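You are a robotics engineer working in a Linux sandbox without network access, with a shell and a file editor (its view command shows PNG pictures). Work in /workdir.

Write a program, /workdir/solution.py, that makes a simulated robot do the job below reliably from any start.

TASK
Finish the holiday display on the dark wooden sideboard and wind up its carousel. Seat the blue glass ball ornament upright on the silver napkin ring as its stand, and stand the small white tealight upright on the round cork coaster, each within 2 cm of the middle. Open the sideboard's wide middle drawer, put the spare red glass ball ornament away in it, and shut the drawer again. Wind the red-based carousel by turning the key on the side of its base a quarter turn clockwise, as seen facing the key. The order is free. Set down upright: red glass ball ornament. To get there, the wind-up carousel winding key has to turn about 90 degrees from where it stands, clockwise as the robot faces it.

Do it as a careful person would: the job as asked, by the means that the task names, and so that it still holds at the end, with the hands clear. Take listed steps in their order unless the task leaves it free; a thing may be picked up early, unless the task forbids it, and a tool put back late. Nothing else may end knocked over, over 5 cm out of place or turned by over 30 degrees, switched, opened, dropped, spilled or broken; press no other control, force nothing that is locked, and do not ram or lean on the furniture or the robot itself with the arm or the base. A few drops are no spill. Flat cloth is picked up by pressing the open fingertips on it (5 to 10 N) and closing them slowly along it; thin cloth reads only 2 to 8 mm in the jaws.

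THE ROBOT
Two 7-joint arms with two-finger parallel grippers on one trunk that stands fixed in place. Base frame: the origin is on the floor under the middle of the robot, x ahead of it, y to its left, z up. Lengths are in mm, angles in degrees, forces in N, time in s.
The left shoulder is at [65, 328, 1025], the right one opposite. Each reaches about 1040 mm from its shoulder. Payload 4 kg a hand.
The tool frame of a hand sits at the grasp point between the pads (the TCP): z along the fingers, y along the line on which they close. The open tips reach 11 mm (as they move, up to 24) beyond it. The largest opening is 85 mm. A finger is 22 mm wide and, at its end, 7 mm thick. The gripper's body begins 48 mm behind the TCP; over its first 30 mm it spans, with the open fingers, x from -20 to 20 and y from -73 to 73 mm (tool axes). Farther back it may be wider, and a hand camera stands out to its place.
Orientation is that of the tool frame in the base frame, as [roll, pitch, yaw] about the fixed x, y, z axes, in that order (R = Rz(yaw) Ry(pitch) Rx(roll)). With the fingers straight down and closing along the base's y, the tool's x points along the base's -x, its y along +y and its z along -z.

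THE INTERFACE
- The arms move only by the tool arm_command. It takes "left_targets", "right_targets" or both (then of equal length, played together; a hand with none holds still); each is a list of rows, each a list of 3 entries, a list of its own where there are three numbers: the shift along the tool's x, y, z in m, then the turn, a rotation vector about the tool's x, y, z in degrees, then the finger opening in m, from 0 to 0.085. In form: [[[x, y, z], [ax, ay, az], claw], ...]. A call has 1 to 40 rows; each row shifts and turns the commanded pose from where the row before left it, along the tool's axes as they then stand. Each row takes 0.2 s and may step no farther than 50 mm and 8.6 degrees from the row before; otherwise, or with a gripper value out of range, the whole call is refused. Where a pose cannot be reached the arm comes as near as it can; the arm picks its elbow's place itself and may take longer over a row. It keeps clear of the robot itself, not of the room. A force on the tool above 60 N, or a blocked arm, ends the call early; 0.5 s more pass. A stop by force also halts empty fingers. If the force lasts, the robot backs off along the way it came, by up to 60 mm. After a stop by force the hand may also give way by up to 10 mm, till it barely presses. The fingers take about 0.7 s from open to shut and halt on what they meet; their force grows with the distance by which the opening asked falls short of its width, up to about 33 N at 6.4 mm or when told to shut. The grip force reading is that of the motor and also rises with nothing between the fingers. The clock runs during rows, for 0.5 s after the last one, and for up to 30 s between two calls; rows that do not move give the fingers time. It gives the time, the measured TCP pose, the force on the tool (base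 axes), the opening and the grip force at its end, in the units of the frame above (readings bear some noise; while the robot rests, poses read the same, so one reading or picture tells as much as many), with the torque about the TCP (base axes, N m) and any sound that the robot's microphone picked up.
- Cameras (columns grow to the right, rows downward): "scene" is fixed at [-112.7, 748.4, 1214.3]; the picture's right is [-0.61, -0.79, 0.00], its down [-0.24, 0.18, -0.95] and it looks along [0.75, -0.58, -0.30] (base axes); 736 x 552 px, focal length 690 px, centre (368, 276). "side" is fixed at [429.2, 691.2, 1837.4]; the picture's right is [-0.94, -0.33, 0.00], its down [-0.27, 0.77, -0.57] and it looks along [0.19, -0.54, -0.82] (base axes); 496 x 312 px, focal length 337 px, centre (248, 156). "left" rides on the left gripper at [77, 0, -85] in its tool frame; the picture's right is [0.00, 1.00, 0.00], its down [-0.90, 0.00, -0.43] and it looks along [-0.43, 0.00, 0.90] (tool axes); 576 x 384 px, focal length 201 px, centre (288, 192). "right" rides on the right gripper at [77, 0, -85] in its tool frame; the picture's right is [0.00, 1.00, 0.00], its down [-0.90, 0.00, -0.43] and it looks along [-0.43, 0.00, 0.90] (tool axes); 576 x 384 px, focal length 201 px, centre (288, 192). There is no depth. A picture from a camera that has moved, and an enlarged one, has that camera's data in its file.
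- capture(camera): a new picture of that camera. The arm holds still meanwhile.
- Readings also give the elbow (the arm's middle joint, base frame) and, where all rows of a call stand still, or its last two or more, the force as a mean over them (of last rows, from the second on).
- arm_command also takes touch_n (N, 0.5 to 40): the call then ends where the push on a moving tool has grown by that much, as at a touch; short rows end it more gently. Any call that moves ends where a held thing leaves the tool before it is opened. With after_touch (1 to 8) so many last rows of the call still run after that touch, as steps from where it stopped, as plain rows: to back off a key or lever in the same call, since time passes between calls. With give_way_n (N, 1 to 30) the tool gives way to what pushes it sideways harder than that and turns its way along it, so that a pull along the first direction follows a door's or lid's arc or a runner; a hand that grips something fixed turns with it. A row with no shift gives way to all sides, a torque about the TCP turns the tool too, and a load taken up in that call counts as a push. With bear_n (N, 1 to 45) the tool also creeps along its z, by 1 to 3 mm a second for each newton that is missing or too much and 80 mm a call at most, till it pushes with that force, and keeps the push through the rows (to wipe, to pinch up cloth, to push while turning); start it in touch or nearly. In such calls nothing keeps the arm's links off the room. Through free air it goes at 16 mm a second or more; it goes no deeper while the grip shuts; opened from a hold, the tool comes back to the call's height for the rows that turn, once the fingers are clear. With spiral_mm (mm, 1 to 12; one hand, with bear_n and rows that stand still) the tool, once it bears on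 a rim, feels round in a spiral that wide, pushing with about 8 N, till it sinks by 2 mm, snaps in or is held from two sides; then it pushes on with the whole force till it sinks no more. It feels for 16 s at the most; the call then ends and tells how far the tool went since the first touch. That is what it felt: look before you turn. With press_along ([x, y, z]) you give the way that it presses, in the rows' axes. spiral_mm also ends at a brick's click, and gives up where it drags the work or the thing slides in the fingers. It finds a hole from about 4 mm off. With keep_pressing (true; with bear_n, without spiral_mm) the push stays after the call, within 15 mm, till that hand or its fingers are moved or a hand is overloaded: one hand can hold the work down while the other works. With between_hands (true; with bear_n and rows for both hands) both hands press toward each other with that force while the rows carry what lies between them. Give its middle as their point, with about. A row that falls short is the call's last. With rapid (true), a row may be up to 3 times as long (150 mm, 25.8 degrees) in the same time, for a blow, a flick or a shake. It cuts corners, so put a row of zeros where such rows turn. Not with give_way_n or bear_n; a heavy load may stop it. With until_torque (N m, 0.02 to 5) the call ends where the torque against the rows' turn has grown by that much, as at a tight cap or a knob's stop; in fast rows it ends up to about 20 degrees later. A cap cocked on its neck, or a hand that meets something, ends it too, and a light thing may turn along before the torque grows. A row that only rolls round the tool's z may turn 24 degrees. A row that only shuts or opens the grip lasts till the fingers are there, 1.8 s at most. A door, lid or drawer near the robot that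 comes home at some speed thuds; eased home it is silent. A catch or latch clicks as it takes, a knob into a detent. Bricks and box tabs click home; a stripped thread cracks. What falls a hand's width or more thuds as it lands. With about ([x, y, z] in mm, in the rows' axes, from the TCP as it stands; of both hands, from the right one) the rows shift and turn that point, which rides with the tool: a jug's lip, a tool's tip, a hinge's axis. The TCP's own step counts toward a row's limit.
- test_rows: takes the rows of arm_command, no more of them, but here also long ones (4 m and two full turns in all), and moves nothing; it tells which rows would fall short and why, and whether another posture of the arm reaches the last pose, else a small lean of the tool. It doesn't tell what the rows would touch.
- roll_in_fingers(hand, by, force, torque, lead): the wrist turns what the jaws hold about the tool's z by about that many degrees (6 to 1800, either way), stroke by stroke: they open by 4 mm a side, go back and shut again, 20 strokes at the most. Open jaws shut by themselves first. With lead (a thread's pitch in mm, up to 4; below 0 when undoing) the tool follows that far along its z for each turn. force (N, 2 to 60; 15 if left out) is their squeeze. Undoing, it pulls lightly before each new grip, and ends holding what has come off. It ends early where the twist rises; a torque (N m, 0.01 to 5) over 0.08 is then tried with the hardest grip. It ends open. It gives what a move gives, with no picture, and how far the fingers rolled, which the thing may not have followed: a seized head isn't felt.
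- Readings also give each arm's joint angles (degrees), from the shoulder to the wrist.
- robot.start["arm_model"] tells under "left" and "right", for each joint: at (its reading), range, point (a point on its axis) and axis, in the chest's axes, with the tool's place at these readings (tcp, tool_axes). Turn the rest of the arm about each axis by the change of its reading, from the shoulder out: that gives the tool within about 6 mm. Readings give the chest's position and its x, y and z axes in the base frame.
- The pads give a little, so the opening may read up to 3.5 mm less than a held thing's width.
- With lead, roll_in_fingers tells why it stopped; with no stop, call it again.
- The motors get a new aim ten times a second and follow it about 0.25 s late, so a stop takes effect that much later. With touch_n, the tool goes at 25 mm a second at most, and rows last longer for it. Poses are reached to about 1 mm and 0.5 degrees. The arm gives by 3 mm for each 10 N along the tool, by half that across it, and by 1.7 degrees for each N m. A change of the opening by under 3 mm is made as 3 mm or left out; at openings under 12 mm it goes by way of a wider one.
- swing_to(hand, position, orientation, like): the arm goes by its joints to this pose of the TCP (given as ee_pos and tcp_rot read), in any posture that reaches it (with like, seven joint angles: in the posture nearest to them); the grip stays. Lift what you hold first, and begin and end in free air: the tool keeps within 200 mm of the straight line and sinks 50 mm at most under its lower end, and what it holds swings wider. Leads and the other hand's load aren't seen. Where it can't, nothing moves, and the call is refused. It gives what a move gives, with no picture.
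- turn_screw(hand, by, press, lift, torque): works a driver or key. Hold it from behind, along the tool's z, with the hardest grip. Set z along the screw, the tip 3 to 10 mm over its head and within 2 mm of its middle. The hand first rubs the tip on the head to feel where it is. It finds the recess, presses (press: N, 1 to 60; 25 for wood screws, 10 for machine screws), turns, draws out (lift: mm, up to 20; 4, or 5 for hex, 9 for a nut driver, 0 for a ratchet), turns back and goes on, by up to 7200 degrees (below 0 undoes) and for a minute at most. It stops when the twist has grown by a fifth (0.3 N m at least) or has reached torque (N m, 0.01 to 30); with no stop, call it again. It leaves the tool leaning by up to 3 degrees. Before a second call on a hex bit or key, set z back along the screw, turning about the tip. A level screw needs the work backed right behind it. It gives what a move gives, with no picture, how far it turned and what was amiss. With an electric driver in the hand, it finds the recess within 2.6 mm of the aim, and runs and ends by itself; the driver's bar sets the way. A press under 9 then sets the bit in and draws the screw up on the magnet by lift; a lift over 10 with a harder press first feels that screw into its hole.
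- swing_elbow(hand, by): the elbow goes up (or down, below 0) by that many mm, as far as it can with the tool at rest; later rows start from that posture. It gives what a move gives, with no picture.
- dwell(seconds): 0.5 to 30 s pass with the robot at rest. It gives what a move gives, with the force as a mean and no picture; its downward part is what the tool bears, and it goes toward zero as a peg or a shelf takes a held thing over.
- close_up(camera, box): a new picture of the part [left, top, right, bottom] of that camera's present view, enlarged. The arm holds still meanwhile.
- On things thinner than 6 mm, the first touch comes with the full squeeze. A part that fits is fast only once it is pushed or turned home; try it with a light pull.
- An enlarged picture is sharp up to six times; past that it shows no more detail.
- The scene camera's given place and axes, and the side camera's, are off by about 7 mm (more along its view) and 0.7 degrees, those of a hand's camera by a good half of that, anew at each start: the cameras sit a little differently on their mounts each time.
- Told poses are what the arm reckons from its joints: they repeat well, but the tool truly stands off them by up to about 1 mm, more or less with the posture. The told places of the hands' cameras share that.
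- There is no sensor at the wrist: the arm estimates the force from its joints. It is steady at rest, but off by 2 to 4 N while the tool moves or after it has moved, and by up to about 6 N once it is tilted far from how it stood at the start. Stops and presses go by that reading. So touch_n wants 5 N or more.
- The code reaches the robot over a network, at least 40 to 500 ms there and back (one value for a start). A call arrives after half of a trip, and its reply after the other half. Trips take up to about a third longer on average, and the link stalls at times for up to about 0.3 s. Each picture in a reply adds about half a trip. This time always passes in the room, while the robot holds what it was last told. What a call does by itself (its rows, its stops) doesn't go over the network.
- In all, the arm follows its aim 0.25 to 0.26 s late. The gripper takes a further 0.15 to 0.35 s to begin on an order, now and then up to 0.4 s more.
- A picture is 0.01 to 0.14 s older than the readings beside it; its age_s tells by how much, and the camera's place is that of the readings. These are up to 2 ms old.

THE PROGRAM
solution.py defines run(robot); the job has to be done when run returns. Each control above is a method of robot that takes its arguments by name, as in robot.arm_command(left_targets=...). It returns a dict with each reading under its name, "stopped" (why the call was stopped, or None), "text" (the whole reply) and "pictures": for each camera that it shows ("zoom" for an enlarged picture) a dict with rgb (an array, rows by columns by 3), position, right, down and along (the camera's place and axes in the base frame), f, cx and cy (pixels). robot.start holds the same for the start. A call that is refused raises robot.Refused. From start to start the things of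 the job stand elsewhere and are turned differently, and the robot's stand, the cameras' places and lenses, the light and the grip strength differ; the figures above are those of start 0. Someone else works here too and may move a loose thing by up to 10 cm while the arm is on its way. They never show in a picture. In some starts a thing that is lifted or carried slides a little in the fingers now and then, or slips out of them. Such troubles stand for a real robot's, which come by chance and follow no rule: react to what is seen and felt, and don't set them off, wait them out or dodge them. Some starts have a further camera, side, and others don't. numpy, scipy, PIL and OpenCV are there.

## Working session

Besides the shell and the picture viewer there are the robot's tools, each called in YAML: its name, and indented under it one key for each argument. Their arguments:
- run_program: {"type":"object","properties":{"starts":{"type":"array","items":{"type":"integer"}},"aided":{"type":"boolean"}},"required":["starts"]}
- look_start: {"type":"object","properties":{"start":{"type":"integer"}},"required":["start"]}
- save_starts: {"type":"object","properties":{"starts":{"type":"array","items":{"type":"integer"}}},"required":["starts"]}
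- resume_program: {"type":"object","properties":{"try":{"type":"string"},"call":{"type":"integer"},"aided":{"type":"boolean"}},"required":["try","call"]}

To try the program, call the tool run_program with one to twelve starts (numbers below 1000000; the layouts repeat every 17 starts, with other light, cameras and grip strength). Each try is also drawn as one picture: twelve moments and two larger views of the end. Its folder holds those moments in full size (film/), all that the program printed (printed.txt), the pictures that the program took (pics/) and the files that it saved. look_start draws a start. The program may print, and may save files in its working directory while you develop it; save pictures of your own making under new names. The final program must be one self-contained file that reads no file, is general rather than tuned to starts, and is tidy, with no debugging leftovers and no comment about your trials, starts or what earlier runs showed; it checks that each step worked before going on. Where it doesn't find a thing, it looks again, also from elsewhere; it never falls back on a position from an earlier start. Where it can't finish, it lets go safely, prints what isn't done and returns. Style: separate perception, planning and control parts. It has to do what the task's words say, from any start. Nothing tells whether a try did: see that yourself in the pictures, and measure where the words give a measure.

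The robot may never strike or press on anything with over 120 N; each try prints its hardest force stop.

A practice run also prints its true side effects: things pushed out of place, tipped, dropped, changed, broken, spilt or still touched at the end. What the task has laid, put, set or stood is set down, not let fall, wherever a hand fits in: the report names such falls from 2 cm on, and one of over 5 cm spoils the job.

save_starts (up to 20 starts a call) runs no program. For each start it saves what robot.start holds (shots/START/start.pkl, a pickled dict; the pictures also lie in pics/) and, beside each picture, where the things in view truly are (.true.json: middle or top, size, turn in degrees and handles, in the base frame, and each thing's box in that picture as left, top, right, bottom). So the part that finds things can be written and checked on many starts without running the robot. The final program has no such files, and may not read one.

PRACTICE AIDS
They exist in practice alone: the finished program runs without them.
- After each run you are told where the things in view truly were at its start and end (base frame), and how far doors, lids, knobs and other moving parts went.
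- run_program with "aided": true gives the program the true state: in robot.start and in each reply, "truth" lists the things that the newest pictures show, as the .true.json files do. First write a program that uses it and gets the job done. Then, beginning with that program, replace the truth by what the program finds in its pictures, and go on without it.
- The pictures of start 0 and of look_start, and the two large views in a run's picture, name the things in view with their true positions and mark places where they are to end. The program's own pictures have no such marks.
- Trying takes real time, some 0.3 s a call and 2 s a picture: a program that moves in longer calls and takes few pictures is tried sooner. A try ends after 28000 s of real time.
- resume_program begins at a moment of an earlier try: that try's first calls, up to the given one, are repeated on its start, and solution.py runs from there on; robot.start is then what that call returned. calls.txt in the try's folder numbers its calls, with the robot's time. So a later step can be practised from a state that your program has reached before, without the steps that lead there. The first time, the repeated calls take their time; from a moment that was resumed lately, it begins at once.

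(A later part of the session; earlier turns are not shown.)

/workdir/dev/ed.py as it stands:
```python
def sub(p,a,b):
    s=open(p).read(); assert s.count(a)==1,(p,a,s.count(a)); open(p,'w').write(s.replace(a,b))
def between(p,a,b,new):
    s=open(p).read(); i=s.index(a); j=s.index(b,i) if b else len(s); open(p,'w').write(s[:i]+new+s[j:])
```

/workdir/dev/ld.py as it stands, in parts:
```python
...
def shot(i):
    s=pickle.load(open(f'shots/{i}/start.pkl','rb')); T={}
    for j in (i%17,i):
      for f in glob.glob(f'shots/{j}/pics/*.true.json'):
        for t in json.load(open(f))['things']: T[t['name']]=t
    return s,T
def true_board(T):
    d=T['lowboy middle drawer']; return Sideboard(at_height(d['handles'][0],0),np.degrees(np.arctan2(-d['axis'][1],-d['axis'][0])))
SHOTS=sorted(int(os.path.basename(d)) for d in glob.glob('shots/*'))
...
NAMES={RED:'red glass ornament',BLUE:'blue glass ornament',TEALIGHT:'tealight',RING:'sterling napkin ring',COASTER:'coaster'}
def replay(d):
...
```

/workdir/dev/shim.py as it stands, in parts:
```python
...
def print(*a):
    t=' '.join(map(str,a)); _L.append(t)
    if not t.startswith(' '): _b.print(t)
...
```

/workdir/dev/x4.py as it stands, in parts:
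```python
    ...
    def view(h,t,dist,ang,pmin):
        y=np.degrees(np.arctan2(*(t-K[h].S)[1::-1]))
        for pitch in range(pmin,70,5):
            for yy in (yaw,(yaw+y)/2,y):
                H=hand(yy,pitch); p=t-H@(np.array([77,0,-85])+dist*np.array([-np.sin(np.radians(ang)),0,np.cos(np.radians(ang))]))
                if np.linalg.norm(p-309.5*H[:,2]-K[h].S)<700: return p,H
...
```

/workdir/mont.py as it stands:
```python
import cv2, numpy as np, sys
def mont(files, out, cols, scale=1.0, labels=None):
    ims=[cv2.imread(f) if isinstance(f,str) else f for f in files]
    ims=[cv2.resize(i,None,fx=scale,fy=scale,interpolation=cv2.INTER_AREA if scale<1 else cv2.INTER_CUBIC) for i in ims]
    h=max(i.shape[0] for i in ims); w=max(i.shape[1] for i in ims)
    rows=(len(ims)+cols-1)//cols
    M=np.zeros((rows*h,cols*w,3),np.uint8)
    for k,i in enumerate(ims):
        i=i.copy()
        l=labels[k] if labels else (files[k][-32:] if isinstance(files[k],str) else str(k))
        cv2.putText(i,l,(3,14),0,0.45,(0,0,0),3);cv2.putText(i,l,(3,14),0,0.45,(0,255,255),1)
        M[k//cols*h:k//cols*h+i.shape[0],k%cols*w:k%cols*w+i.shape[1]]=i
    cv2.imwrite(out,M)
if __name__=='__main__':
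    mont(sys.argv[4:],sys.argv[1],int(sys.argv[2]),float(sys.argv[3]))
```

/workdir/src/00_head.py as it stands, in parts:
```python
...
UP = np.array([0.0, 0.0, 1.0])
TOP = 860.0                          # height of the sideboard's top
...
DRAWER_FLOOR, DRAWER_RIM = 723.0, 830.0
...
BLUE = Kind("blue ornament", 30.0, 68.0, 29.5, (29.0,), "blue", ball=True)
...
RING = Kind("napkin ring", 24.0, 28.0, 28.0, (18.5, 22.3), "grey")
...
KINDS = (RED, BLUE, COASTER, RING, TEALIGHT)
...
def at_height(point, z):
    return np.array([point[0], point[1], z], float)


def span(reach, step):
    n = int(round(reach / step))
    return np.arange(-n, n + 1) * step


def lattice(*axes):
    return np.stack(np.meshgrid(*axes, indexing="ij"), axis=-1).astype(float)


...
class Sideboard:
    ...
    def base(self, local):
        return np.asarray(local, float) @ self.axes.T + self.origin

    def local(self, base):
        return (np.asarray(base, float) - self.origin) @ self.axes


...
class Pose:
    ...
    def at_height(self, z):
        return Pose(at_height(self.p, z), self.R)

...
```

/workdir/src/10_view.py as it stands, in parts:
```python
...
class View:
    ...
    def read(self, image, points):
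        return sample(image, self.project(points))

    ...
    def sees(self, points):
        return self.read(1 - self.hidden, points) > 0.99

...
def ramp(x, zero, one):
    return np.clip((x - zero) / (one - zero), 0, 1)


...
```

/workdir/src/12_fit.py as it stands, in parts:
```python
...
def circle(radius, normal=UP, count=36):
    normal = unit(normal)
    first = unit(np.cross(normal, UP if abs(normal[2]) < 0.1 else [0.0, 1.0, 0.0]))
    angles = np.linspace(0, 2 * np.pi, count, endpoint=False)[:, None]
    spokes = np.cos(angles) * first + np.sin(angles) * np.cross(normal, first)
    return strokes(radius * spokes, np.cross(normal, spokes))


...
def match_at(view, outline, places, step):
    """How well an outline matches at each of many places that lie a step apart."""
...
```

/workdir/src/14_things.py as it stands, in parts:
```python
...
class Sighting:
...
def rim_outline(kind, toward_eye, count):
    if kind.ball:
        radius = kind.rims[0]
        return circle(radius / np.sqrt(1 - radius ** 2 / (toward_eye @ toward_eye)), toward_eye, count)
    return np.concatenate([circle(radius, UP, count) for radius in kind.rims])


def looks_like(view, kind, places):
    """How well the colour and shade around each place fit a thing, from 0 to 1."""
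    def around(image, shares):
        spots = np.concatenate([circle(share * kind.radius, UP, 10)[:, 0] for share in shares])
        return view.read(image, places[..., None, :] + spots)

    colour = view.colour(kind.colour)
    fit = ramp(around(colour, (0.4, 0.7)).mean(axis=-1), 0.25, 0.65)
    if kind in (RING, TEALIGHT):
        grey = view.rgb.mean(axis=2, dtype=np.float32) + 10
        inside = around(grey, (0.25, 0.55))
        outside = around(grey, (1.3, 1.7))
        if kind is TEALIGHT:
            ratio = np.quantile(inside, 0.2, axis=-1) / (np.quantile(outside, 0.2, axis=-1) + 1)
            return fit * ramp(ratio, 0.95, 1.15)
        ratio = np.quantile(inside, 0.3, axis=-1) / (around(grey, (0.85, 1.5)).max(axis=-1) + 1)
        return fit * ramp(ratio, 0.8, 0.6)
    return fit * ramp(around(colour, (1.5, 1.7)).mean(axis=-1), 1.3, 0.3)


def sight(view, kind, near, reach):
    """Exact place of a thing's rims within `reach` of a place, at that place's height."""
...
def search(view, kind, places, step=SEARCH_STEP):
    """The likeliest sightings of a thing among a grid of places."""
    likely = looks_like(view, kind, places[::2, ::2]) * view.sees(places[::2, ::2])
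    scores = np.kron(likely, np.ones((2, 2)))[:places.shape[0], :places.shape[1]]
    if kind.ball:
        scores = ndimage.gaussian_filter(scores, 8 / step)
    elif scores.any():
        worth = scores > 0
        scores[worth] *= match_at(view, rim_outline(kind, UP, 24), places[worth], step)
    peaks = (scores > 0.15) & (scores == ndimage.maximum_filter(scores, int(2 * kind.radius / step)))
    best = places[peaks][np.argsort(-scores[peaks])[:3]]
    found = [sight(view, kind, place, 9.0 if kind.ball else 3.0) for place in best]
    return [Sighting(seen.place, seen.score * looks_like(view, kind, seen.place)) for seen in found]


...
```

View /workdir/runs/014_start305/film.png

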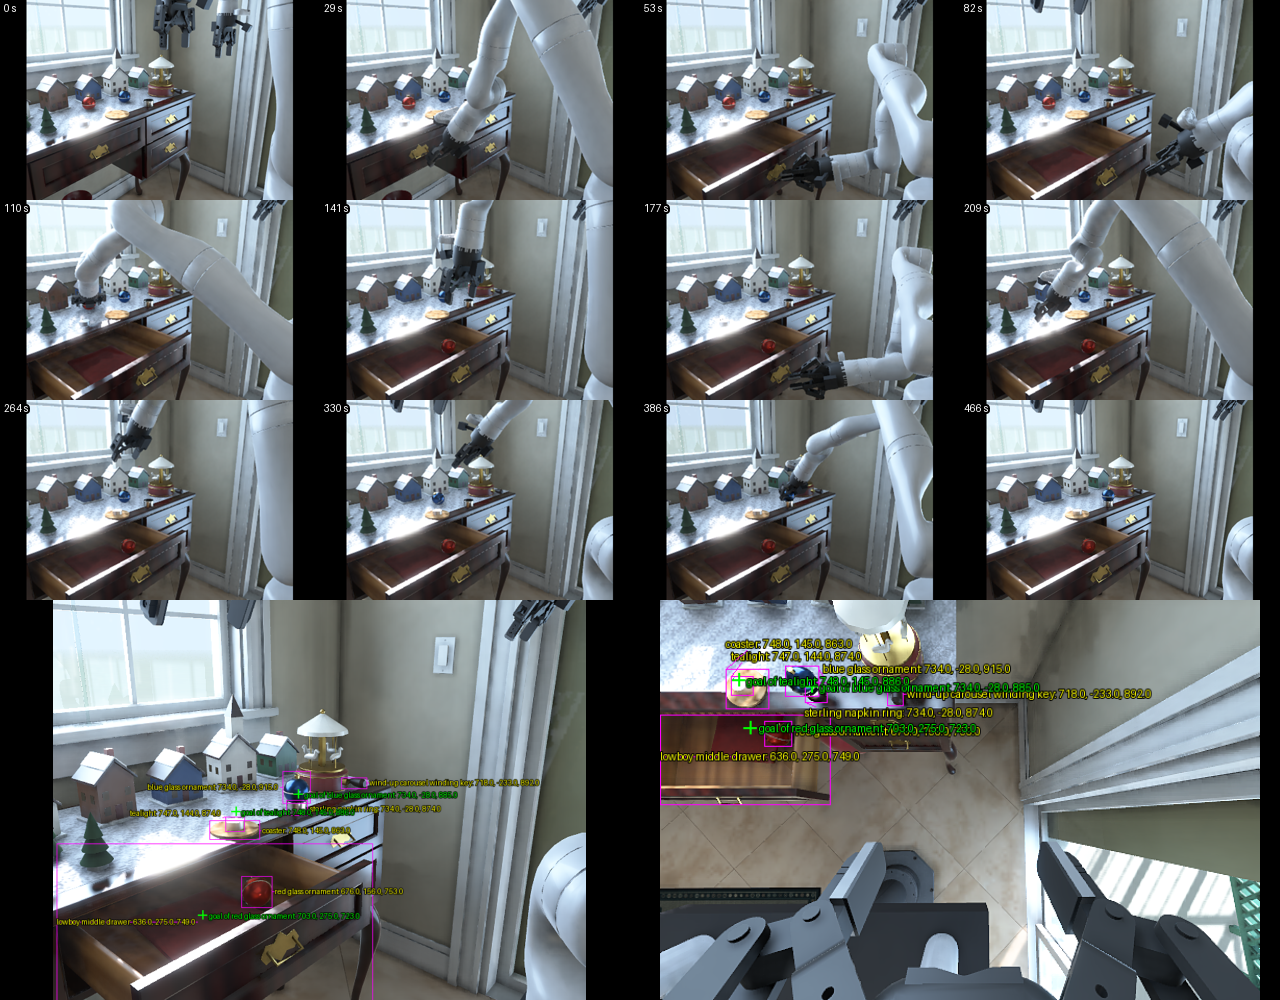

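View /workdir/tmp/a.png

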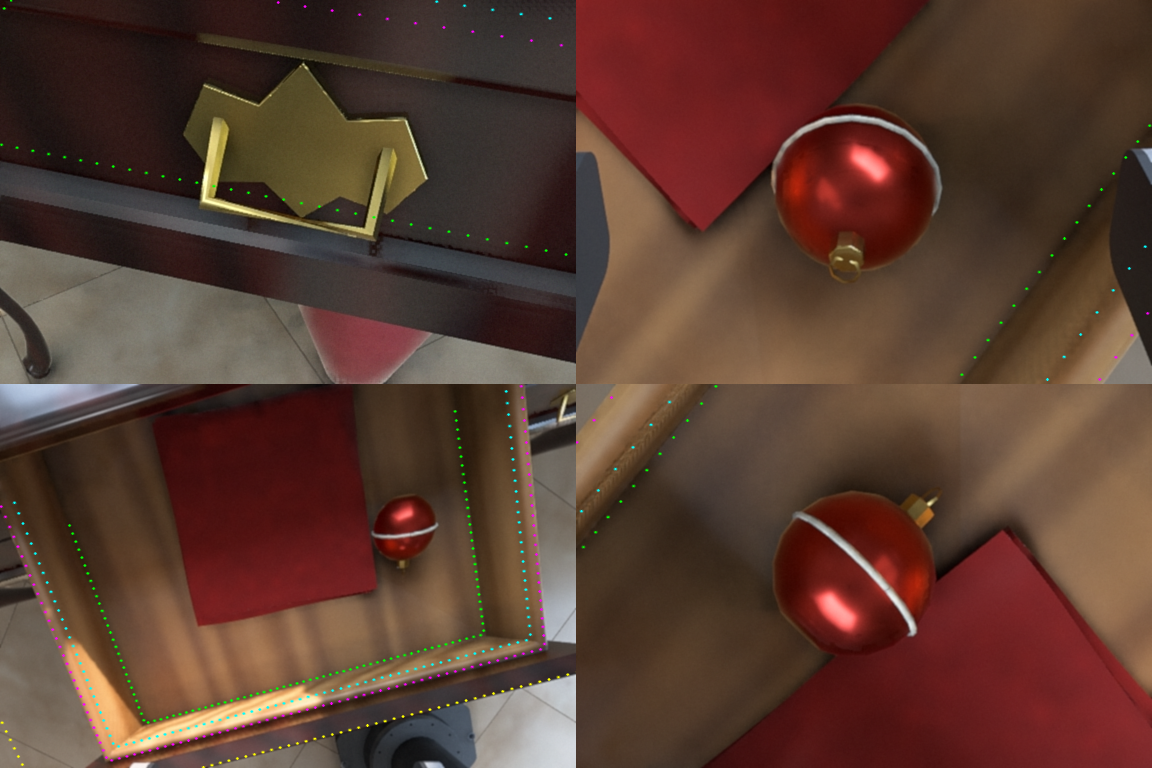

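```bash
cd /workdir && f(){ sed -n "/$2/,\$p" runs/$1/log.txt | sed 's/ q\[[^]]*\]//; s/the force on the tool.*/F/' | grep -v "sight \(red\|coast\|teal\)" | cut -c1-130 | awk '/cap /{printf " %s",$0;next}{printf "\n%s",$0}' | sed '/is not seen where/q' | tail -$3; echo; }; f 014_start301 "INJECT fake napkin" 22; f 014_start305 "INJECT fake napkin" 20
```

```text
INJECT fake napkin ring [ 20.7 -69.5   0. ]
 PLAN rightings [('l', 8.6), ('l', 9.4), ('l', 10.2), ('l', 10.7)] [ 11.6 -65.9 -74.3] [ 88.3 -32.1 -34.2]
  549 l swing dq 4 p[ 937.4   90.9 1278.7] F[ 0.7  0.2 -0.1] g85.0/0.1  
  553 l swing dq 4 p[764.3 -63.9 967.4] F[-0.9 -1.7  1.9] g85.0/0.1  
  554 l arm_c rows 1  p[764.4 -63.8 967.5] F[-0.7 -1.5  2.4] g77.2/0.0  
   #125 sight blue ornament [759.2 -52.6 889.5] s0.49 err[-0.8 -0.6] tilt 30 foot 865.0      cap 29
  556 l arm_c rows 4 {'touch_n': 8} p[758.6 -53.2 956.7] F[-0.1 -1.1  1. ] g77.2/0.1  
   #126 sight blue ornament [755.8 -52.4 889.5] s0.53 err[-4.2 -0.4] tilt 30 foot 865.0      cap 34
  559 l arm_c rows 7 {'touch_n': 8} p[755.6 -51.7 922.2] F[0.4 0.  1.1] g77.2/0.0  
   #127 sight blue ornament [764.8 -51.1 889.5] s0.42 err[4.8 0.9] tilt 30 foot 865.0      cap 42
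  562 l arm_c rows 8 {'touch_n': 8} p[764.9 -51.2 886.7] F[-0.2 -0.4  1.6] g77.2/0.1  
   #128 sight blue ornament [762.2 -54.7 889.5] s0.39 err[ 2.2 -2.7] tilt 31 foot 865.0      cap 38
  563 l arm_c rows 1  p[764.9 -51.7 887.3] F[-0.3 -0.9  1.8] g57.3/1.9  
  565 l arm_c rows 1  p[764.8 -51.7 887.2] F[-0.7 -0.8  2. ] g57.7/13.8  
  569 l arm_c rows 17  p[747.  -64.4 904.5] F[ 0.1 -0.1  0.8] g58.5/15.1  
   #129 sight blue ornament [753.8 -68.6 905.5] s0.35 err[18.8 -8.6] tilt 10 foot 891.0
  571 l arm_c rows 16 {'touch_n': 5} p[747.4 -64.  904.3] F[0.9 0.  1.8] g58.5/17.4 stopped in row 5 (left hand): F
  572 l arm_c rows 1  p[746.9 -63.6 903.4] F[ 1.3 -0.7  0.9] g77.2/0.1  
  574 l arm_c rows 5  p[747.4 -62.8 979.4] F[ 0.6 -0.1  0.3] g77.2/0.1  
   #130 sight blue ornament [757.8 -55.6 889.5] s0.22 err[593784.8  -1830.6] tilt 90 foot -60038.0
While trying to seat the blue ornament on the ring: the blue ornament is not seen where it was set down.

  302 r swing dq 2 p[ 768.9   33.8 1160. ] F[ 1.4 -3.4  0.9] g85.2/0.0  
  305 r swing dq 3 p[849.5  29.6 969.3] F[ 0.9 -2.5 -1.9] g85.2/0.1  
  306 r arm_c rows 1  p[849.4  29.4 969.3] F[ 1.3 -2.4 -1.8] g77.3/0.0  
   #81 sight blue ornament [850.4  28.4 889.5] s0.78 err[-0.6 -2.6] tilt 37 foot 843.0      cap 37
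  307 r arm_c rows 3 {'touch_n': 8} p[850.4  28.5 955.5] F[ 0.7 -1.8  0.5] g77.3/0.1  
   #82 sight blue ornament [850.6  28.2 889.5] s0.75 err[-0.4 -2.8] tilt 37 foot 843.0      cap 37
  309 r arm_c rows 7 {'touch_n': 8} p[850.7  29.1 922.1] F[ 3.  -3.2  0.2] g77.3/0.0  
   #83 sight blue ornament [850.   27.7 889.5] s0.77 err[-1.  -3.3] tilt 37 foot 843.0      cap 39
  311 r arm_c rows 7 {'touch_n': 8} p[849.8  27.9 887.7] F[ 1.9 -3.   0.4] g77.3/0.1  
   #84 sight blue ornament [850.4  28.2 889.5] s0.78 err[-0.6 -2.8] tilt 37 foot 843.0      cap 38
  313 r arm_c rows 1  p[850.5  27.3 888.1] F[ 1.3 -3.  -1.2] g57.1/2.2  
  314 r arm_c rows 1  p[850.2  27.4 887.6] F[ 0.9 -2.6 -0.5] g57.1/16.8  
  318 r arm_c rows 17  p[849.9  29.8 903.7] F[ 1.3 -6.8 -1.9] g57.1/17.6  
   #85 sight blue ornament [850.2  30.1 905.5] s0.67 err[0.2 0.1] tilt 5 foot 874.0      cap 96
  320 r arm_c rows 4  p[849.6  30.2 903.7] F[ 1.3 -7.1 -3.1] g57.1/17.4  
  322 r arm_c rows 15 {'touch_n': 5} p[849.8  30.  903.2] F[ 1.  -6.1 -1.9] g57.1/17.7 stopped in row 5 (right hand): F
  323 r arm_c rows 1  p[849.7  29.9 903.1] F[ 1.4 -6.7 -2.8] g77.5/0.0  
  325 r arm_c rows 5  p[848.7  29.9 979.2] F[ 0.8 -7.4 -2.9] g77.5/0.0  
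   #86 sight blue ornament [852.6  39.1 889.5] s0.18 err[-1.4 -9.9] tilt 37 foot 843.0
While trying to seat the blue ornament on the ring: the blue ornament is not seen where it was set down.
```

```bash
cd /workdir && cp -r src tmp/src_014 && python3 - <<'P'
exec(open('dev/ed.py').read())
p='src/14_things.py'
sub(p,'''    return fit * ramp(around(colour, (1.5, 1.7)).mean(axis=-1), 1.3, 0.3)''','''    return fit if kind.ball else fit * ramp(around(colour, (1.5, 1.7)).mean(axis=-1), 1.3, 0.3)''')
between(p,'''    if kind.ball:
        scores = ndimage''','''    return [Sighting(seen.place''','''    for band in np.array_split(np.arange(places.shape[1]), 12):
        worth = (scores > 0) & np.isin(np.arange(places.shape[1]), band)
        if worth.any():
            outline = rim_outline(kind, view.position - places[worth].mean(axis=0), 24)
            scores[worth] *= match_at(view, outline, places[worth], step)
    peaks = (scores > 0.15) & (scores == ndimage.maximum_filter(scores, int(2 * kind.radius / step)))
    found = [sight(view, kind, place, 4.0) for place in places[peaks][np.argsort(-scores[peaks])[:3]]]
''')
P
cat > dev/t_search.py <<'P'
from ld import *
for d in sys.argv[1:]:
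    S=replay(d); s=int(d.split('start')[1]); b=true_board(shot(s%17)[1]); out=[]; done=set(); op=0
    for e in S['views']:
        t=e['truth'].get('lowboy middle drawer'); op=t['now'] if t else op
        if len(e['args'])<2 or e['args'][1] not in(165,210): continue
        v=e['view']
        for k in KINDS:
            t=e['truth'].get(NAMES[k])
            if not t or e['load']==k.name: continue
            c=np.array(t['centre']); g=TOP if c[2]>TOP else DRAWER_FLOOR
            if (g<TOP)!=(e['args'][1]==210) or c[2]>g+k.height/2+3 or (k is RING and e['truth'].get(NAMES[BLUE],{'centre':[0,0,0]})['centre'][2]>900): continue
            c=at_height(c,g+k.level)
            if not v.sees(c+circle(k.radius)[:,0]).all(): continue
            key=(k.name,*(c/10).round(),*(v.position/40).round())
            if key in done: continue
            done.add(key)
            grid=b.base(lattice(np.arange(4,360,2.),b.local(e['args'][0])[1]+span(380,2.),[TOP])[:,:,0]) if g==TOP else b.base(lattice(np.arange(-op,40,2.),span(205,2.),[g])[:,:,0])
            f=sorted(search(v,k,grid+k.level*UP),key=lambda s:-s.score)
            hit=[i for i,x in enumerate(f) if np.linalg.norm(x.place-c)<9]
            rival=max([x.score for i,x in enumerate(f) if i not in hit],default=0)
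            if not hit or hit[0] or f[0].score<0.4 or rival>0.3 or g<TOP: out.append(f"#{e['n']} {k.name[:4]}{'D' if g<TOP else ''} "+(f"r{hit[0]} {f[hit[0]].score:.2f}/{rival:.2f}" if hit else 'MISS'))
    print(d[5:],len(done),*out,sep=' | ')
P
(timeout 570 python3 dev/t_search.py runs/014_* runs/012_start1* > tmp/r1.txt 2>&1 & timeout 570 python3 dev/t_search.py runs/013_* runs/012_start[23]* > tmp/r2.txt 2>&1; wait; cat tmp/r1.txt tmp/r2.txt)
```

```text
014_start301 | 20 | #1 napk r0 0.59/0.34 | #26 red D r0 0.67/0.25 | #43 red D r0 0.71/0.24 | #136 napk r0 0.65/0.36 | #141 napk r0 0.73/0.40 | #193 red D r0 0.74/0.19 | #199 red D r0 0.68/0.24 | #220 coas r0 0.36/0.00 | #231 napk r0 0.75/0.36 | #232 coas r0 0.24/0.00 | #239 coas r0 0.26/0.00
014_start302 | 17 | #1 napk r0 0.64/0.32 | #26 red D r0 0.79/0.22 | #30 red D r0 0.79/0.22 | #34 red D r0 0.78/0.22 | #44 napk r0 0.51/0.38 | #121 red D r0 0.71/0.21
014_start303 | 20 | #1 napk r0 0.47/0.40 | #1 teal r0 0.68/0.30 | #26 red D r0 0.70/0.20 | #46 red D r0 0.89/0.22 | #56 napk r0 0.50/0.31 | #120 red D r0 0.86/0.25 | #124 red D r0 0.89/0.27
014_start305 | 17 | #1 coas MISS | #1 napk r0 0.77/0.33 | #2 teal r0 0.69/0.32 | #26 red D r0 0.63/0.25 | #46 napk r0 0.77/0.33
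014_start308 | 10 | #1 napk r0 0.54/0.36 | #28 red D r0 0.65/0.22 | #34 red D r0 0.64/0.25 | #125 red D r0 0.63/0.24
014_start310 | 34 | #1 napk r0 0.62/0.37 | #26 red D r0 0.64/0.24 | #37 napk r0 0.72/0.36 | #38 teal r0 0.79/0.31 | #40 teal r0 0.80/0.37 | #48 napk r0 0.65/0.30 | #48 teal r0 0.76/0.38 | #54 napk r0 0.85/0.31 | #86 napk r0 0.85/0.31 | #127 napk r0 0.68/0.33 | #127 teal r0 0.83/0.32 | #139 napk r0 0.62/0.32 | #210 red D r0 0.66/0.22 | #243 red D r0 0.62/0.23
014_start311 | 26 | #25 red D r0 0.69/0.26 | #37 napk r0 0.69/0.41 | #40 teal r0 0.80/0.36 | #45 teal r0 0.76/0.31 | #50 teal r0 0.76/0.30 | #54 napk r0 0.85/0.32 | #56 teal r0 0.80/0.33 | #257 red D r0 0.67/0.21 | #270 napk r0 0.75/0.37
014_start315 | 7 | #1 napk r0 0.75/0.37 | #2 teal r0 0.61/0.44 | #25 red D r0 0.70/0.26
012_start17 | 5 | #1 napk r0 0.71/0.33 | #2 teal r0 0.69/0.44 | #43 teal r0 0.76/0.31
012_start19 | 5 | #1 napk r0 0.55/0.33
013_start201 | 5 | #1 napk r0 0.41/0.36
013_start202 | 5
013_start203 | 5 | #1 napk r0 0.75/0.34 | #2 teal r0 0.70/0.38
013_start204 | 6 | #1 napk r0 0.80/0.34 | #2 teal r0 0.69/0.55
013_start205 | 5 | #1 napk r0 0.59/0.34 | #2 teal r0 0.78/0.41
013_start206 | 5 | #1 napk r0 0.68/0.33 | #1 teal r0 0.69/0.31
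013_start207 | 10 | #2 teal r0 0.68/0.30
013_start208 | 5
013_start209 | 6 | #52 teal r0 0.69/0.32
013_start210 | 5 | #1 napk r0 0.64/0.35
013_start211 | 5 | #1 napk r0 0.58/0.36
013_start213 | 4 | #1 napk r0 0.78/0.36
012_start21 | 5 | #1 napk r0 0.57/0.36 | #1 teal r0 0.82/0.30
012_start22 | 5
012_start23 | 5 | #1 napk r0 0.67/0.35 | #1 teal r0 0.65/0.31
012_start24 | 5 | #1 napk r0 0.59/0.32 | #1 teal r0 0.75/0.30
012_start27 | 5 | #1 napk r0 0.64/0.37 | #2 teal r0 0.72/0.32
012_start29 | 6 | #1 napk r0 0.52/0.35
012_start30 | 5 | #1 napk r0 0.59/0.30 | #1 teal r0 0.52/0.37
012_start31 | 5
012_start32 | 5 | #1 napk r0 0.66/0.32 | #1 teal r0 0.84/0.30
012_start33 | 5 | #1 coas MISS | #1 napk r0 0.71/0.34 | #2 teal r0 0.55/0.42
```

```bash
cd /workdir && wc -l src/*.py && cat src/00_head.py src/10_view.py src/12_fit.py
```

```text
  212 src/00_head.py
  133 src/10_view.py
   94 src/12_fit.py
   97 src/14_things.py
   93 src/16_parts.py
  168 src/20_model.py
  288 src/24_plan.py
  115 src/30_control.py
  406 src/40_job.py
 1606 total
"""Finish the holiday display on the sideboard and wind up its carousel.

The parts below are: what is known of the things, perception, planning, control and the job.
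Lengths are in mm, angles in degrees, and places in the base frame unless they are said to be
local. The local frame is the sideboard's: its origin is on the floor under the middle of the
top's front edge, x goes into the sideboard, y to the left and z up.
"""
import contextlib
import functools
import itertools
from dataclasses import dataclass, field, replace

import cv2
import numpy as np
from scipy import ndimage, optimize
from scipy.spatial import KDTree
from scipy.spatial.distance import cdist
from scipy.spatial.transform import Rotation

# ======================================================================================
# Shapes and sizes
# ======================================================================================

UP = np.array([0.0, 0.0, 1.0])

TOP = 860.0                          # height of the sideboard's top
HALF_LENGTH, FREE_DEPTH = 650.0, 395.0
FRONT = 15.0                         # the drawer fronts stand this far behind the top's edge
PLATES = np.array([[21.5, y, z] for y, z in
                   [(0, 763), (436, 763), (-436, 763), (436, 601), (-436, 601)]])
PLATE_HALF = ((0, 27.6), (14.5, 13.6), (32, 17.6), (43.1, -0.8), (32, -17.1), (14.5, -13.6), (0, -26.6))
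PULL = np.array([0.0, 0.0, 754.0])   # middle of the bar of the shut drawer's pull
DRAWER_FLOOR, DRAWER_RIM = 723.0, 830.0
DRAWER_HALF_WIDTH, DRAWER_WALL = 240.0, 22.0

CAROUSEL_RADIUS, CAROUSEL_HEIGHT = 72.0, 225.0
TRIMS = ((70.5, 45.5), (71.5, 10.0))     # radius and height of the gold rings round its base
KEY_LEVEL, KEY_ARM = 32.0, 16.0
HUB = ((70.0, 8.6), (80.0, 8.6))         # profiles: distance from the carousel's axis, radius
KNOB = ((86.0, 6.5), (100.3, 11.9), (120.4, 12.7), (127.6, 8.0))
CRANK = ((11, 5), (-5.5, 5), (-5.5, -5), (7, -5))        # the part of its face that the knob leaves bare
CAP_DISTANCE, BAND_RADIUS = 33.0, 30.0   # from the middle of an ornament to its brass cap and white band


@dataclass(frozen=True)
class Kind:
    """A loose thing. Its place is that of the middle of its rims, `level` above its foot."""
    name: str
    radius: float
    height: float
    level: float
    rims: tuple
    colour: str
    ball: bool = False


RED = Kind("red ornament", 30.0, 68.0, 29.5, (29.0,), "red", ball=True)
BLUE = Kind("blue ornament", 30.0, 68.0, 29.5, (29.0,), "blue", ball=True)
TEALIGHT = Kind("tealight", 19.0, 17.0, 15.0, (18.8,), "white")
RING = Kind("napkin ring", 24.0, 28.0, 28.0, (18.5, 22.3), "grey")
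COASTER = Kind("coaster", 50.0, 6.0, 6.0, (49.6,), "cork")
KINDS = (RED, BLUE, COASTER, RING, TEALIGHT)
RESTING_TILTS = np.array([0, 37, 73, 111, 135])      # an ornament lies still at these
SEAT = {RING: 22.0, COASTER: 6.0}        # height of a thing's foot on each stand


class Failed(Exception):
    """A step did not work out; the message says what was seen or felt."""


class Refused(Failed):
    """The robot would not take a call."""


def unit(v):
    v = np.asarray(v, float)
    return v / np.linalg.norm(v, axis=-1, keepdims=True)


def turn(axis, degrees):
    return cv2.Rodrigues(np.asarray(axis, float) * np.radians(degrees))[0]


def heading(yaw):
    return turn(UP, yaw)[:, 0]


def angle_between(a, b):
    return np.degrees(np.arccos(np.clip(np.sum(unit(a) * unit(b), axis=-1), -1, 1)))


def flat_distance(a, b):
    return np.linalg.norm((np.asarray(a) - np.asarray(b))[..., :2], axis=-1)


def at_height(point, z):
    return np.array([point[0], point[1], z], float)


def span(reach, step):
    n = int(round(reach / step))
    return np.arange(-n, n + 1) * step


def lattice(*axes):
    return np.stack(np.meshgrid(*axes, indexing="ij"), axis=-1).astype(float)


@dataclass
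class Sideboard:
    origin: np.ndarray
    yaw: float

    @property
    def axes(self):
        return turn(UP, self.yaw)

    def base(self, local):
        return np.asarray(local, float) @ self.axes.T + self.origin

    def local(self, base):
        return (np.asarray(base, float) - self.origin) @ self.axes


@dataclass
class Key:
    """The carousel's key, a small crank. One faces it along `yaw`; its arm stands at `angle`,
    clockwise from three o'clock."""
    carousel: np.ndarray
    yaw: float
    angle: float

    def point(self, out, right=0.0, up=0.0):
        return self.carousel + turn(UP, self.yaw) @ [-out, -right, KEY_LEVEL + up]

    def on_arm(self, out, along, across=0.0):
        return self.point(out, *(turn(UP, -self.angle) @ [along, across, 0])[:2])


@dataclass
class Scene:
    """What has been seen so far."""
    board: Sideboard
    places: dict = field(default_factory=dict)
    axes: dict = field(default_factory=dict)
    carousel: np.ndarray = None
    clutter: np.ndarray = None
    opening: float = 0.0

    def room_at(self, points, but=None):
        """Flat distance from each of some points to the nearest thing that has been recognised."""
        known = [(place, kind.radius) for kind, place in self.places.items() if kind is not but]
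        if self.carousel is not None:
            known += [(self.carousel, CAROUSEL_RADIUS), (Key(self.carousel, self.board.yaw, 0).point(100), 40)]
        return functools.reduce(np.minimum, (flat_distance(points, place) - radius for place, radius in known),
                                np.full(len(points), np.inf))

    def sort_out_clutter(self):
        if self.clutter is not None:
            self.clutter = self.clutter[self.room_at(self.clutter) > 14]

    def seat(self, kind, stand):
        """The place of a thing that sits in the middle of a stand."""
        return at_height(self.places[stand], TOP + SEAT[stand] + kind.level)

    def ground(self, point):
        return TOP if self.board.local(point)[0] > 0 else DRAWER_FLOOR

    def resting_place(self, kind, point):
        """The place of a thing that has come to rest over a point."""
        raised = (kind not in SEAT and COASTER in self.places
                  and flat_distance(point, self.places[COASTER]) < COASTER.radius)
        return at_height(point, self.ground(point) + raised * SEAT[COASTER] + kind.level)

    def stands_at(self, kind, place, off_middle=10.0, off_upright=12.0):
        return (np.linalg.norm(self.places[kind] - place) < off_middle
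                and angle_between(self.axes[kind], UP) < off_upright)


@dataclass
class Pose:
    """Place p and axes R (as columns) of a hand's tool frame."""
    p: np.ndarray
    R: np.ndarray

    def apply(self, points):
        return np.asarray(points, float) @ self.R.T + self.p

    def inverse(self, points):
        return (np.asarray(points, float) - self.p) @ self.R

    def shifted(self, by):
        return Pose(self.p + by, self.R)

    def backed(self, by):
        return self.shifted(-by * self.R[:, 2])

    def at_height(self, z):
        return Pose(at_height(self.p, z), self.R)

    def rotation_to(self, other):
        return Rotation.from_matrix(self.R.T @ other.R).as_rotvec(degrees=True)

    def steps_to(self, other, shift, angle):
        """Evenly spaced poses on the straight way to another, that one included."""
        rotation = self.rotation_to(other)
        count = int(np.ceil(max(np.linalg.norm(other.p - self.p) / shift,
                                np.linalg.norm(rotation) / angle, 1e-9)))
        return [Pose(self.p + share * (other.p - self.p), self.R @ turn(rotation, share))
                for share in np.arange(1, count + 1) / count]


# ======================================================================================
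# Perception
# ======================================================================================

class View:
    """A picture together with the camera that took it."""

    def __init__(self, picture):
        self.rgb = np.ascontiguousarray(picture["rgb"])
        self.position = np.array(picture["position"], float)
        self.axes = np.column_stack([unit(picture[k]) for k in ("right", "down", "along")])
        self.f = float(picture["f"])
        self.centre = np.array([picture["cx"], picture["cy"]], float)
        self.hidden = np.zeros(self.rgb.shape[:2], np.float32)
        self._edges = {}

    def project(self, points):
        d = (np.asarray(points, float) - self.position) @ self.axes
        return self.centre + self.f * d[..., :2] / np.maximum(d[..., 2:], 1e-3)

    def rays(self, pixels):
        d = (np.asarray(pixels, float) - self.centre) / self.f
        return unit(d @ self.axes[:, :2].T + self.axes[:, 2])

    def on_level(self, pixels, z):
        d = self.rays(pixels)
        return self.position + d * (z - self.position[2]) / d[..., 2:]

    def read(self, image, points):
        return sample(image, self.project(points))

    def hide_behind(self, spheres):
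        for *centre, radius in spheres:
            if (centre - self.position) @ self.axes[:, 2] > radius + 15:
                middle = tuple(int(x) for x in self.project(centre))
                cv2.circle(self.hidden, middle, int(1.1 * radius * self.scale(centre)), 1, -1)

    def sees(self, points):
        return self.read(1 - self.hidden, points) > 0.99

    def scale(self, point):
        """Pixels per mm at a point."""
        return self.f / max((point - self.position) @ self.axes[:, 2], 1.0)

    def edges(self, blur):
        """Edge strength from 0 to 1, as a vector at twice the angle of the edge."""
        blur = round(float(blur), 1)
        if blur not in self._edges:
            image = np.log(cv2.GaussianBlur(self.rgb.astype(np.float32), (0, 0), blur) + 25)
            dx, dy = (cv2.Sobel(image, cv2.CV_32F, k, 1 - k, scale=blur / 8) for k in (1, 0))
            xx, yy, xy = (dx * dx).mean(2), (dy * dy).mean(2), (dx * dy).mean(2)
            size = np.sqrt(xx + yy) + 1e-9
            weight = (1 - self.hidden) / (size * (size + 0.025))
            self._edges[blur] = np.dstack([yy - xx, -2 * xy]) * weight[..., None]
        return self._edges[blur]

    def agreement(self, pixels, directions, blur):
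        """How well the picture shows an edge of the given direction at each pixel place."""
        edge = sample(self.edges(blur), pixels)
        x, y = directions[..., 0], directions[..., 1]
        return (edge[..., 0] * (x * x - y * y) + edge[..., 1] * 2 * x * y) / (x * x + y * y + 1e-12)

    def trace(self, outline):
        """Pixel places and directions of an outline's short strokes."""
        ends = self.project(outline)
        return ends[..., 0, :], ends[..., 1, :] - ends[..., 0, :]

    def match(self, outline, blur):
        return self.agreement(*self.trace(outline), blur).mean(axis=-1)

    def colour(self, name):
        """How well each pixel fits a named colour, from 0 to 1."""
        hue, reach, (pale, rich), (dark, bright) = COLOURS[name]
        image = cv2.GaussianBlur(self.rgb.astype(np.float32) / 255, (0, 0), 0.7)
        h, s, v = cv2.split(cv2.cvtColor(image, cv2.COLOR_RGB2HSV))
        off = np.abs((h - hue + 180) % 360 - 180)
        return ramp(off, reach + 4, reach - 2) * ramp(s, pale, rich) * ramp(v, dark, bright)


# hue, its reach, and the ranges over which saturation and brightness come to count
COLOURS = {
    "brass": (50, 12, (0.22, 0.40), (0.15, 0.30)),
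    "gilt": (55, 22, (0.15, 0.30), (0.20, 0.35)),
    "wine": (345, 28, (0.20, 0.35), (0.10, 0.18)),
    "wood": (28, 16, (0.12, 0.25), (0.05, 0.10)),
    "red": (357, 14, (0.50, 0.65), (0.10, 0.20)),
    "blue": (213, 16, (0.55, 0.70), (0.08, 0.16)),
    "cork": (32, 12, (0.15, 0.28), (0.35, 0.50)),
    "white": (0, 190, (0.42, 0.32), (0.35, 0.50)),
    "grey": (0, 190, (0.55, 0.42), (0.00, 0.01)),
}


def ramp(x, zero, one):
    return np.clip((x - zero) / (one - zero), 0, 1)


def sample(image, pixels):
    """Values of an image at any array of pixel places; zero outside of it."""
    flat = np.clip(pixels.reshape(-1, 2) - 0.5, -9, 9999).astype(np.float32)
    count = len(flat)
    flat = np.pad(flat, ((0, -count % 1024), (0, 0))).reshape(-1, 1024, 2)
    values = cv2.remap(image, flat, None, cv2.INTER_LINEAR)
    return values.reshape((-1,) + image.shape[2:])[:count].reshape(pixels.shape[:-1] + image.shape[2:])


def find_sideboard(views):
    """Rough pose of the sideboard, from its five brass plates on dark wood, and its score."""
    cell, reach = 8.0, 2000.0
    floor = lattice(span(reach, cell), span(reach, cell), [0.0])[:, :, 0]
    brass = [cv2.GaussianBlur(cv2.dilate(v.colour("brass"), np.ones((5, 5))), (0, 0), v.f / 110)
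             for v in views]
    levels = {z: sum(np.sqrt(v.read(b, floor + z * UP)) for v, b in zip(views, brass))
              for z in set(PLATES[:, 2])}

    def brass_at(origins, offset):
        cells = (origins + offset)[..., 1::-1] / cell + reach / cell + 0.5
        return sample(levels[round(offset[2])], cells)

    origins = lattice(np.arange(200, 1200, cell), span(1000, cell), [0.0]).reshape(-1, 3)
    best = (0.0, None)
    for yaw in span(80, 1.0):
        axes = turn(UP, yaw)
        score = 0
        for plate in PLATES @ axes.T:
            beside = [brass_at(origins, plate + side * axes[:, 1]) for side in (-110, 110)]
            score = score + np.maximum(brass_at(origins, plate) - np.maximum(*beside), 0)
        k = np.argmax(score * (origins @ axes[:, 0] > 350))
        if score[k] > best[0]:
            best = (score[k], Sideboard(origins[k], yaw))
    return best[1], best[0] / len(PLATES)


# An outline is an array of short strokes, each a pair of points.

def strokes(points, directions):
    return np.stack([points, points + 0.1 * unit(directions)], axis=-2)


def line(a, b, count):
    return strokes(a + (np.arange(count)[:, None] + 0.5) / count * (b - a), b - a)


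def polyline(corners, spacing):
    return np.concatenate([line(a, b, max(2, int(np.linalg.norm(b - a) / spacing)))
                           for a, b in itertools.pairwise(np.asarray(corners, float))])


def circle(radius, normal=UP, count=36):
    normal = unit(normal)
    first = unit(np.cross(normal, UP if abs(normal[2]) < 0.1 else [0.0, 1.0, 0.0]))
    angles = np.linspace(0, 2 * np.pi, count, endpoint=False)[:, None]
    spokes = np.cos(angles) * first + np.sin(angles) * np.cross(normal, first)
    return strokes(radius * spokes, np.cross(normal, spokes))


def turned_outline(eye, origin, axis, profile):
    """The two sides of a turned part, as seen from a point."""
    parts = []
    for (a, first), (b, second) in itertools.pairwise(profile):
        along = (eye - origin) @ axis
        aside = eye - origin - along * axis
        cosine = np.clip((first + (second - first) * (along - a) / (b - a)) / np.linalg.norm(aside), -1, 1)
        for sine in np.sqrt(1 - cosine ** 2) * np.array([1, -1]):
            spoke = cosine * unit(aside) + sine * np.cross(axis, unit(aside))
            parts.append(line(origin + a * axis + first * spoke, origin + b * axis + second * spoke, 8))
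    return np.concatenate(parts)


def match_at(view, outline, places, step):
    """How well an outline matches at each of many places that lie a step apart."""
    flat = places.reshape(-1, 3)
    blur = np.clip(0.45 * step * view.scale(flat.mean(axis=0)), 1.0, 4.0)
    scores = [view.match(outline + part[:, None, None], blur)
              for part in np.array_split(flat, 1 + len(flat) // 2000)]
    return np.concatenate(scores).reshape(places.shape[:-1])


def snap(views, model, start, spread, reaches=(4.0, 2.5, 1.5)):
    """Fit the parameters of model(parameters) -> outline to the nearest edges in the pictures.

    Each parameter is expected within about `spread` of its start. Gives them and the match.
    """
    start = np.asarray(start, float)
    found = start
    for reach in reaches:
        pulls = []
        for view in views:
            pixels, directions = view.trace(model(found))
            normals = unit(directions[:, ::-1] * [1, -1] + 1e-12)
            probes = pixels[:, None] + span(reach, 0.1)[:, None] * normals[:, None]
            fits = view.agreement(probes, directions[:, None], 1.1)
            nearest = probes[np.arange(len(probes)), fits.argmax(axis=1)]
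            pulls.append((view, nearest, normals * ramp(fits.max(axis=1), 0.1, 0.6)[:, None]))

        def misfit(parameters):
            points = model(parameters)[:, 0]
            gaps = [np.sum((v.project(points) - aim) * normal, axis=1) for v, aim, normal in pulls]
            return np.concatenate(gaps + [0.4 * (parameters - start) / spread])

        found = optimize.least_squares(misfit, found, loss="soft_l1", f_scale=0.5, max_nfev=15).x
    return found, float(np.mean([view.match(model(found), 1.1) for view in views]))


def pad_outline(gap):
    """Edges of the two open finger pads that a hand's own camera sees, in the tool frame."""
    inner, face, outer = gap / 2 + np.array([0.0, 1.3, 6.5])
    root, nose, tip = -26.3, 8.1, 11.25
    edges = [[(11, face, root), (11, face, tip - 4)], [(11, outer, root), (11, outer, tip - 4)],
             [(11, face, root), (11, outer, root)], [(11, inner, nose), (11, outer, nose)],
             [(-11, inner, root), (-11, inner, tip - 4)], [(-7, inner, tip), (7, inner, tip)]]
    return np.concatenate([polyline(np.array(edge) * [1, side, 1], 1.0)
                           for edge in edges for side in (1, -1)])


def find_mount_error(view, pose, gap):
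    """Shift and turn (tool axes) of a hand's camera from its told place, and the match."""
    pads, eye = pad_outline(gap), pose.inverse(view.position)
    sparse = pose.apply(pads[::4])
    shifts = lattice(*[span(13, 1.0)] * 3).reshape(-1, 3)
    scores = [view.match(sparse - (part @ pose.R.T)[:, None, None], 2.0)
              for part in np.array_split(shifts, 10)]
    rough = shifts[np.argmax(np.concatenate(scores))]
    return snap([view], lambda e: pose.apply((pads - eye - e[:3]) @ turn(e[3:], 1) + eye),
                np.r_[rough, 0, 0, 0], np.r_[5, 5, 5, 0.1, 0.1, 0.1], reaches=(3.0, 2.0, 1.5))
```

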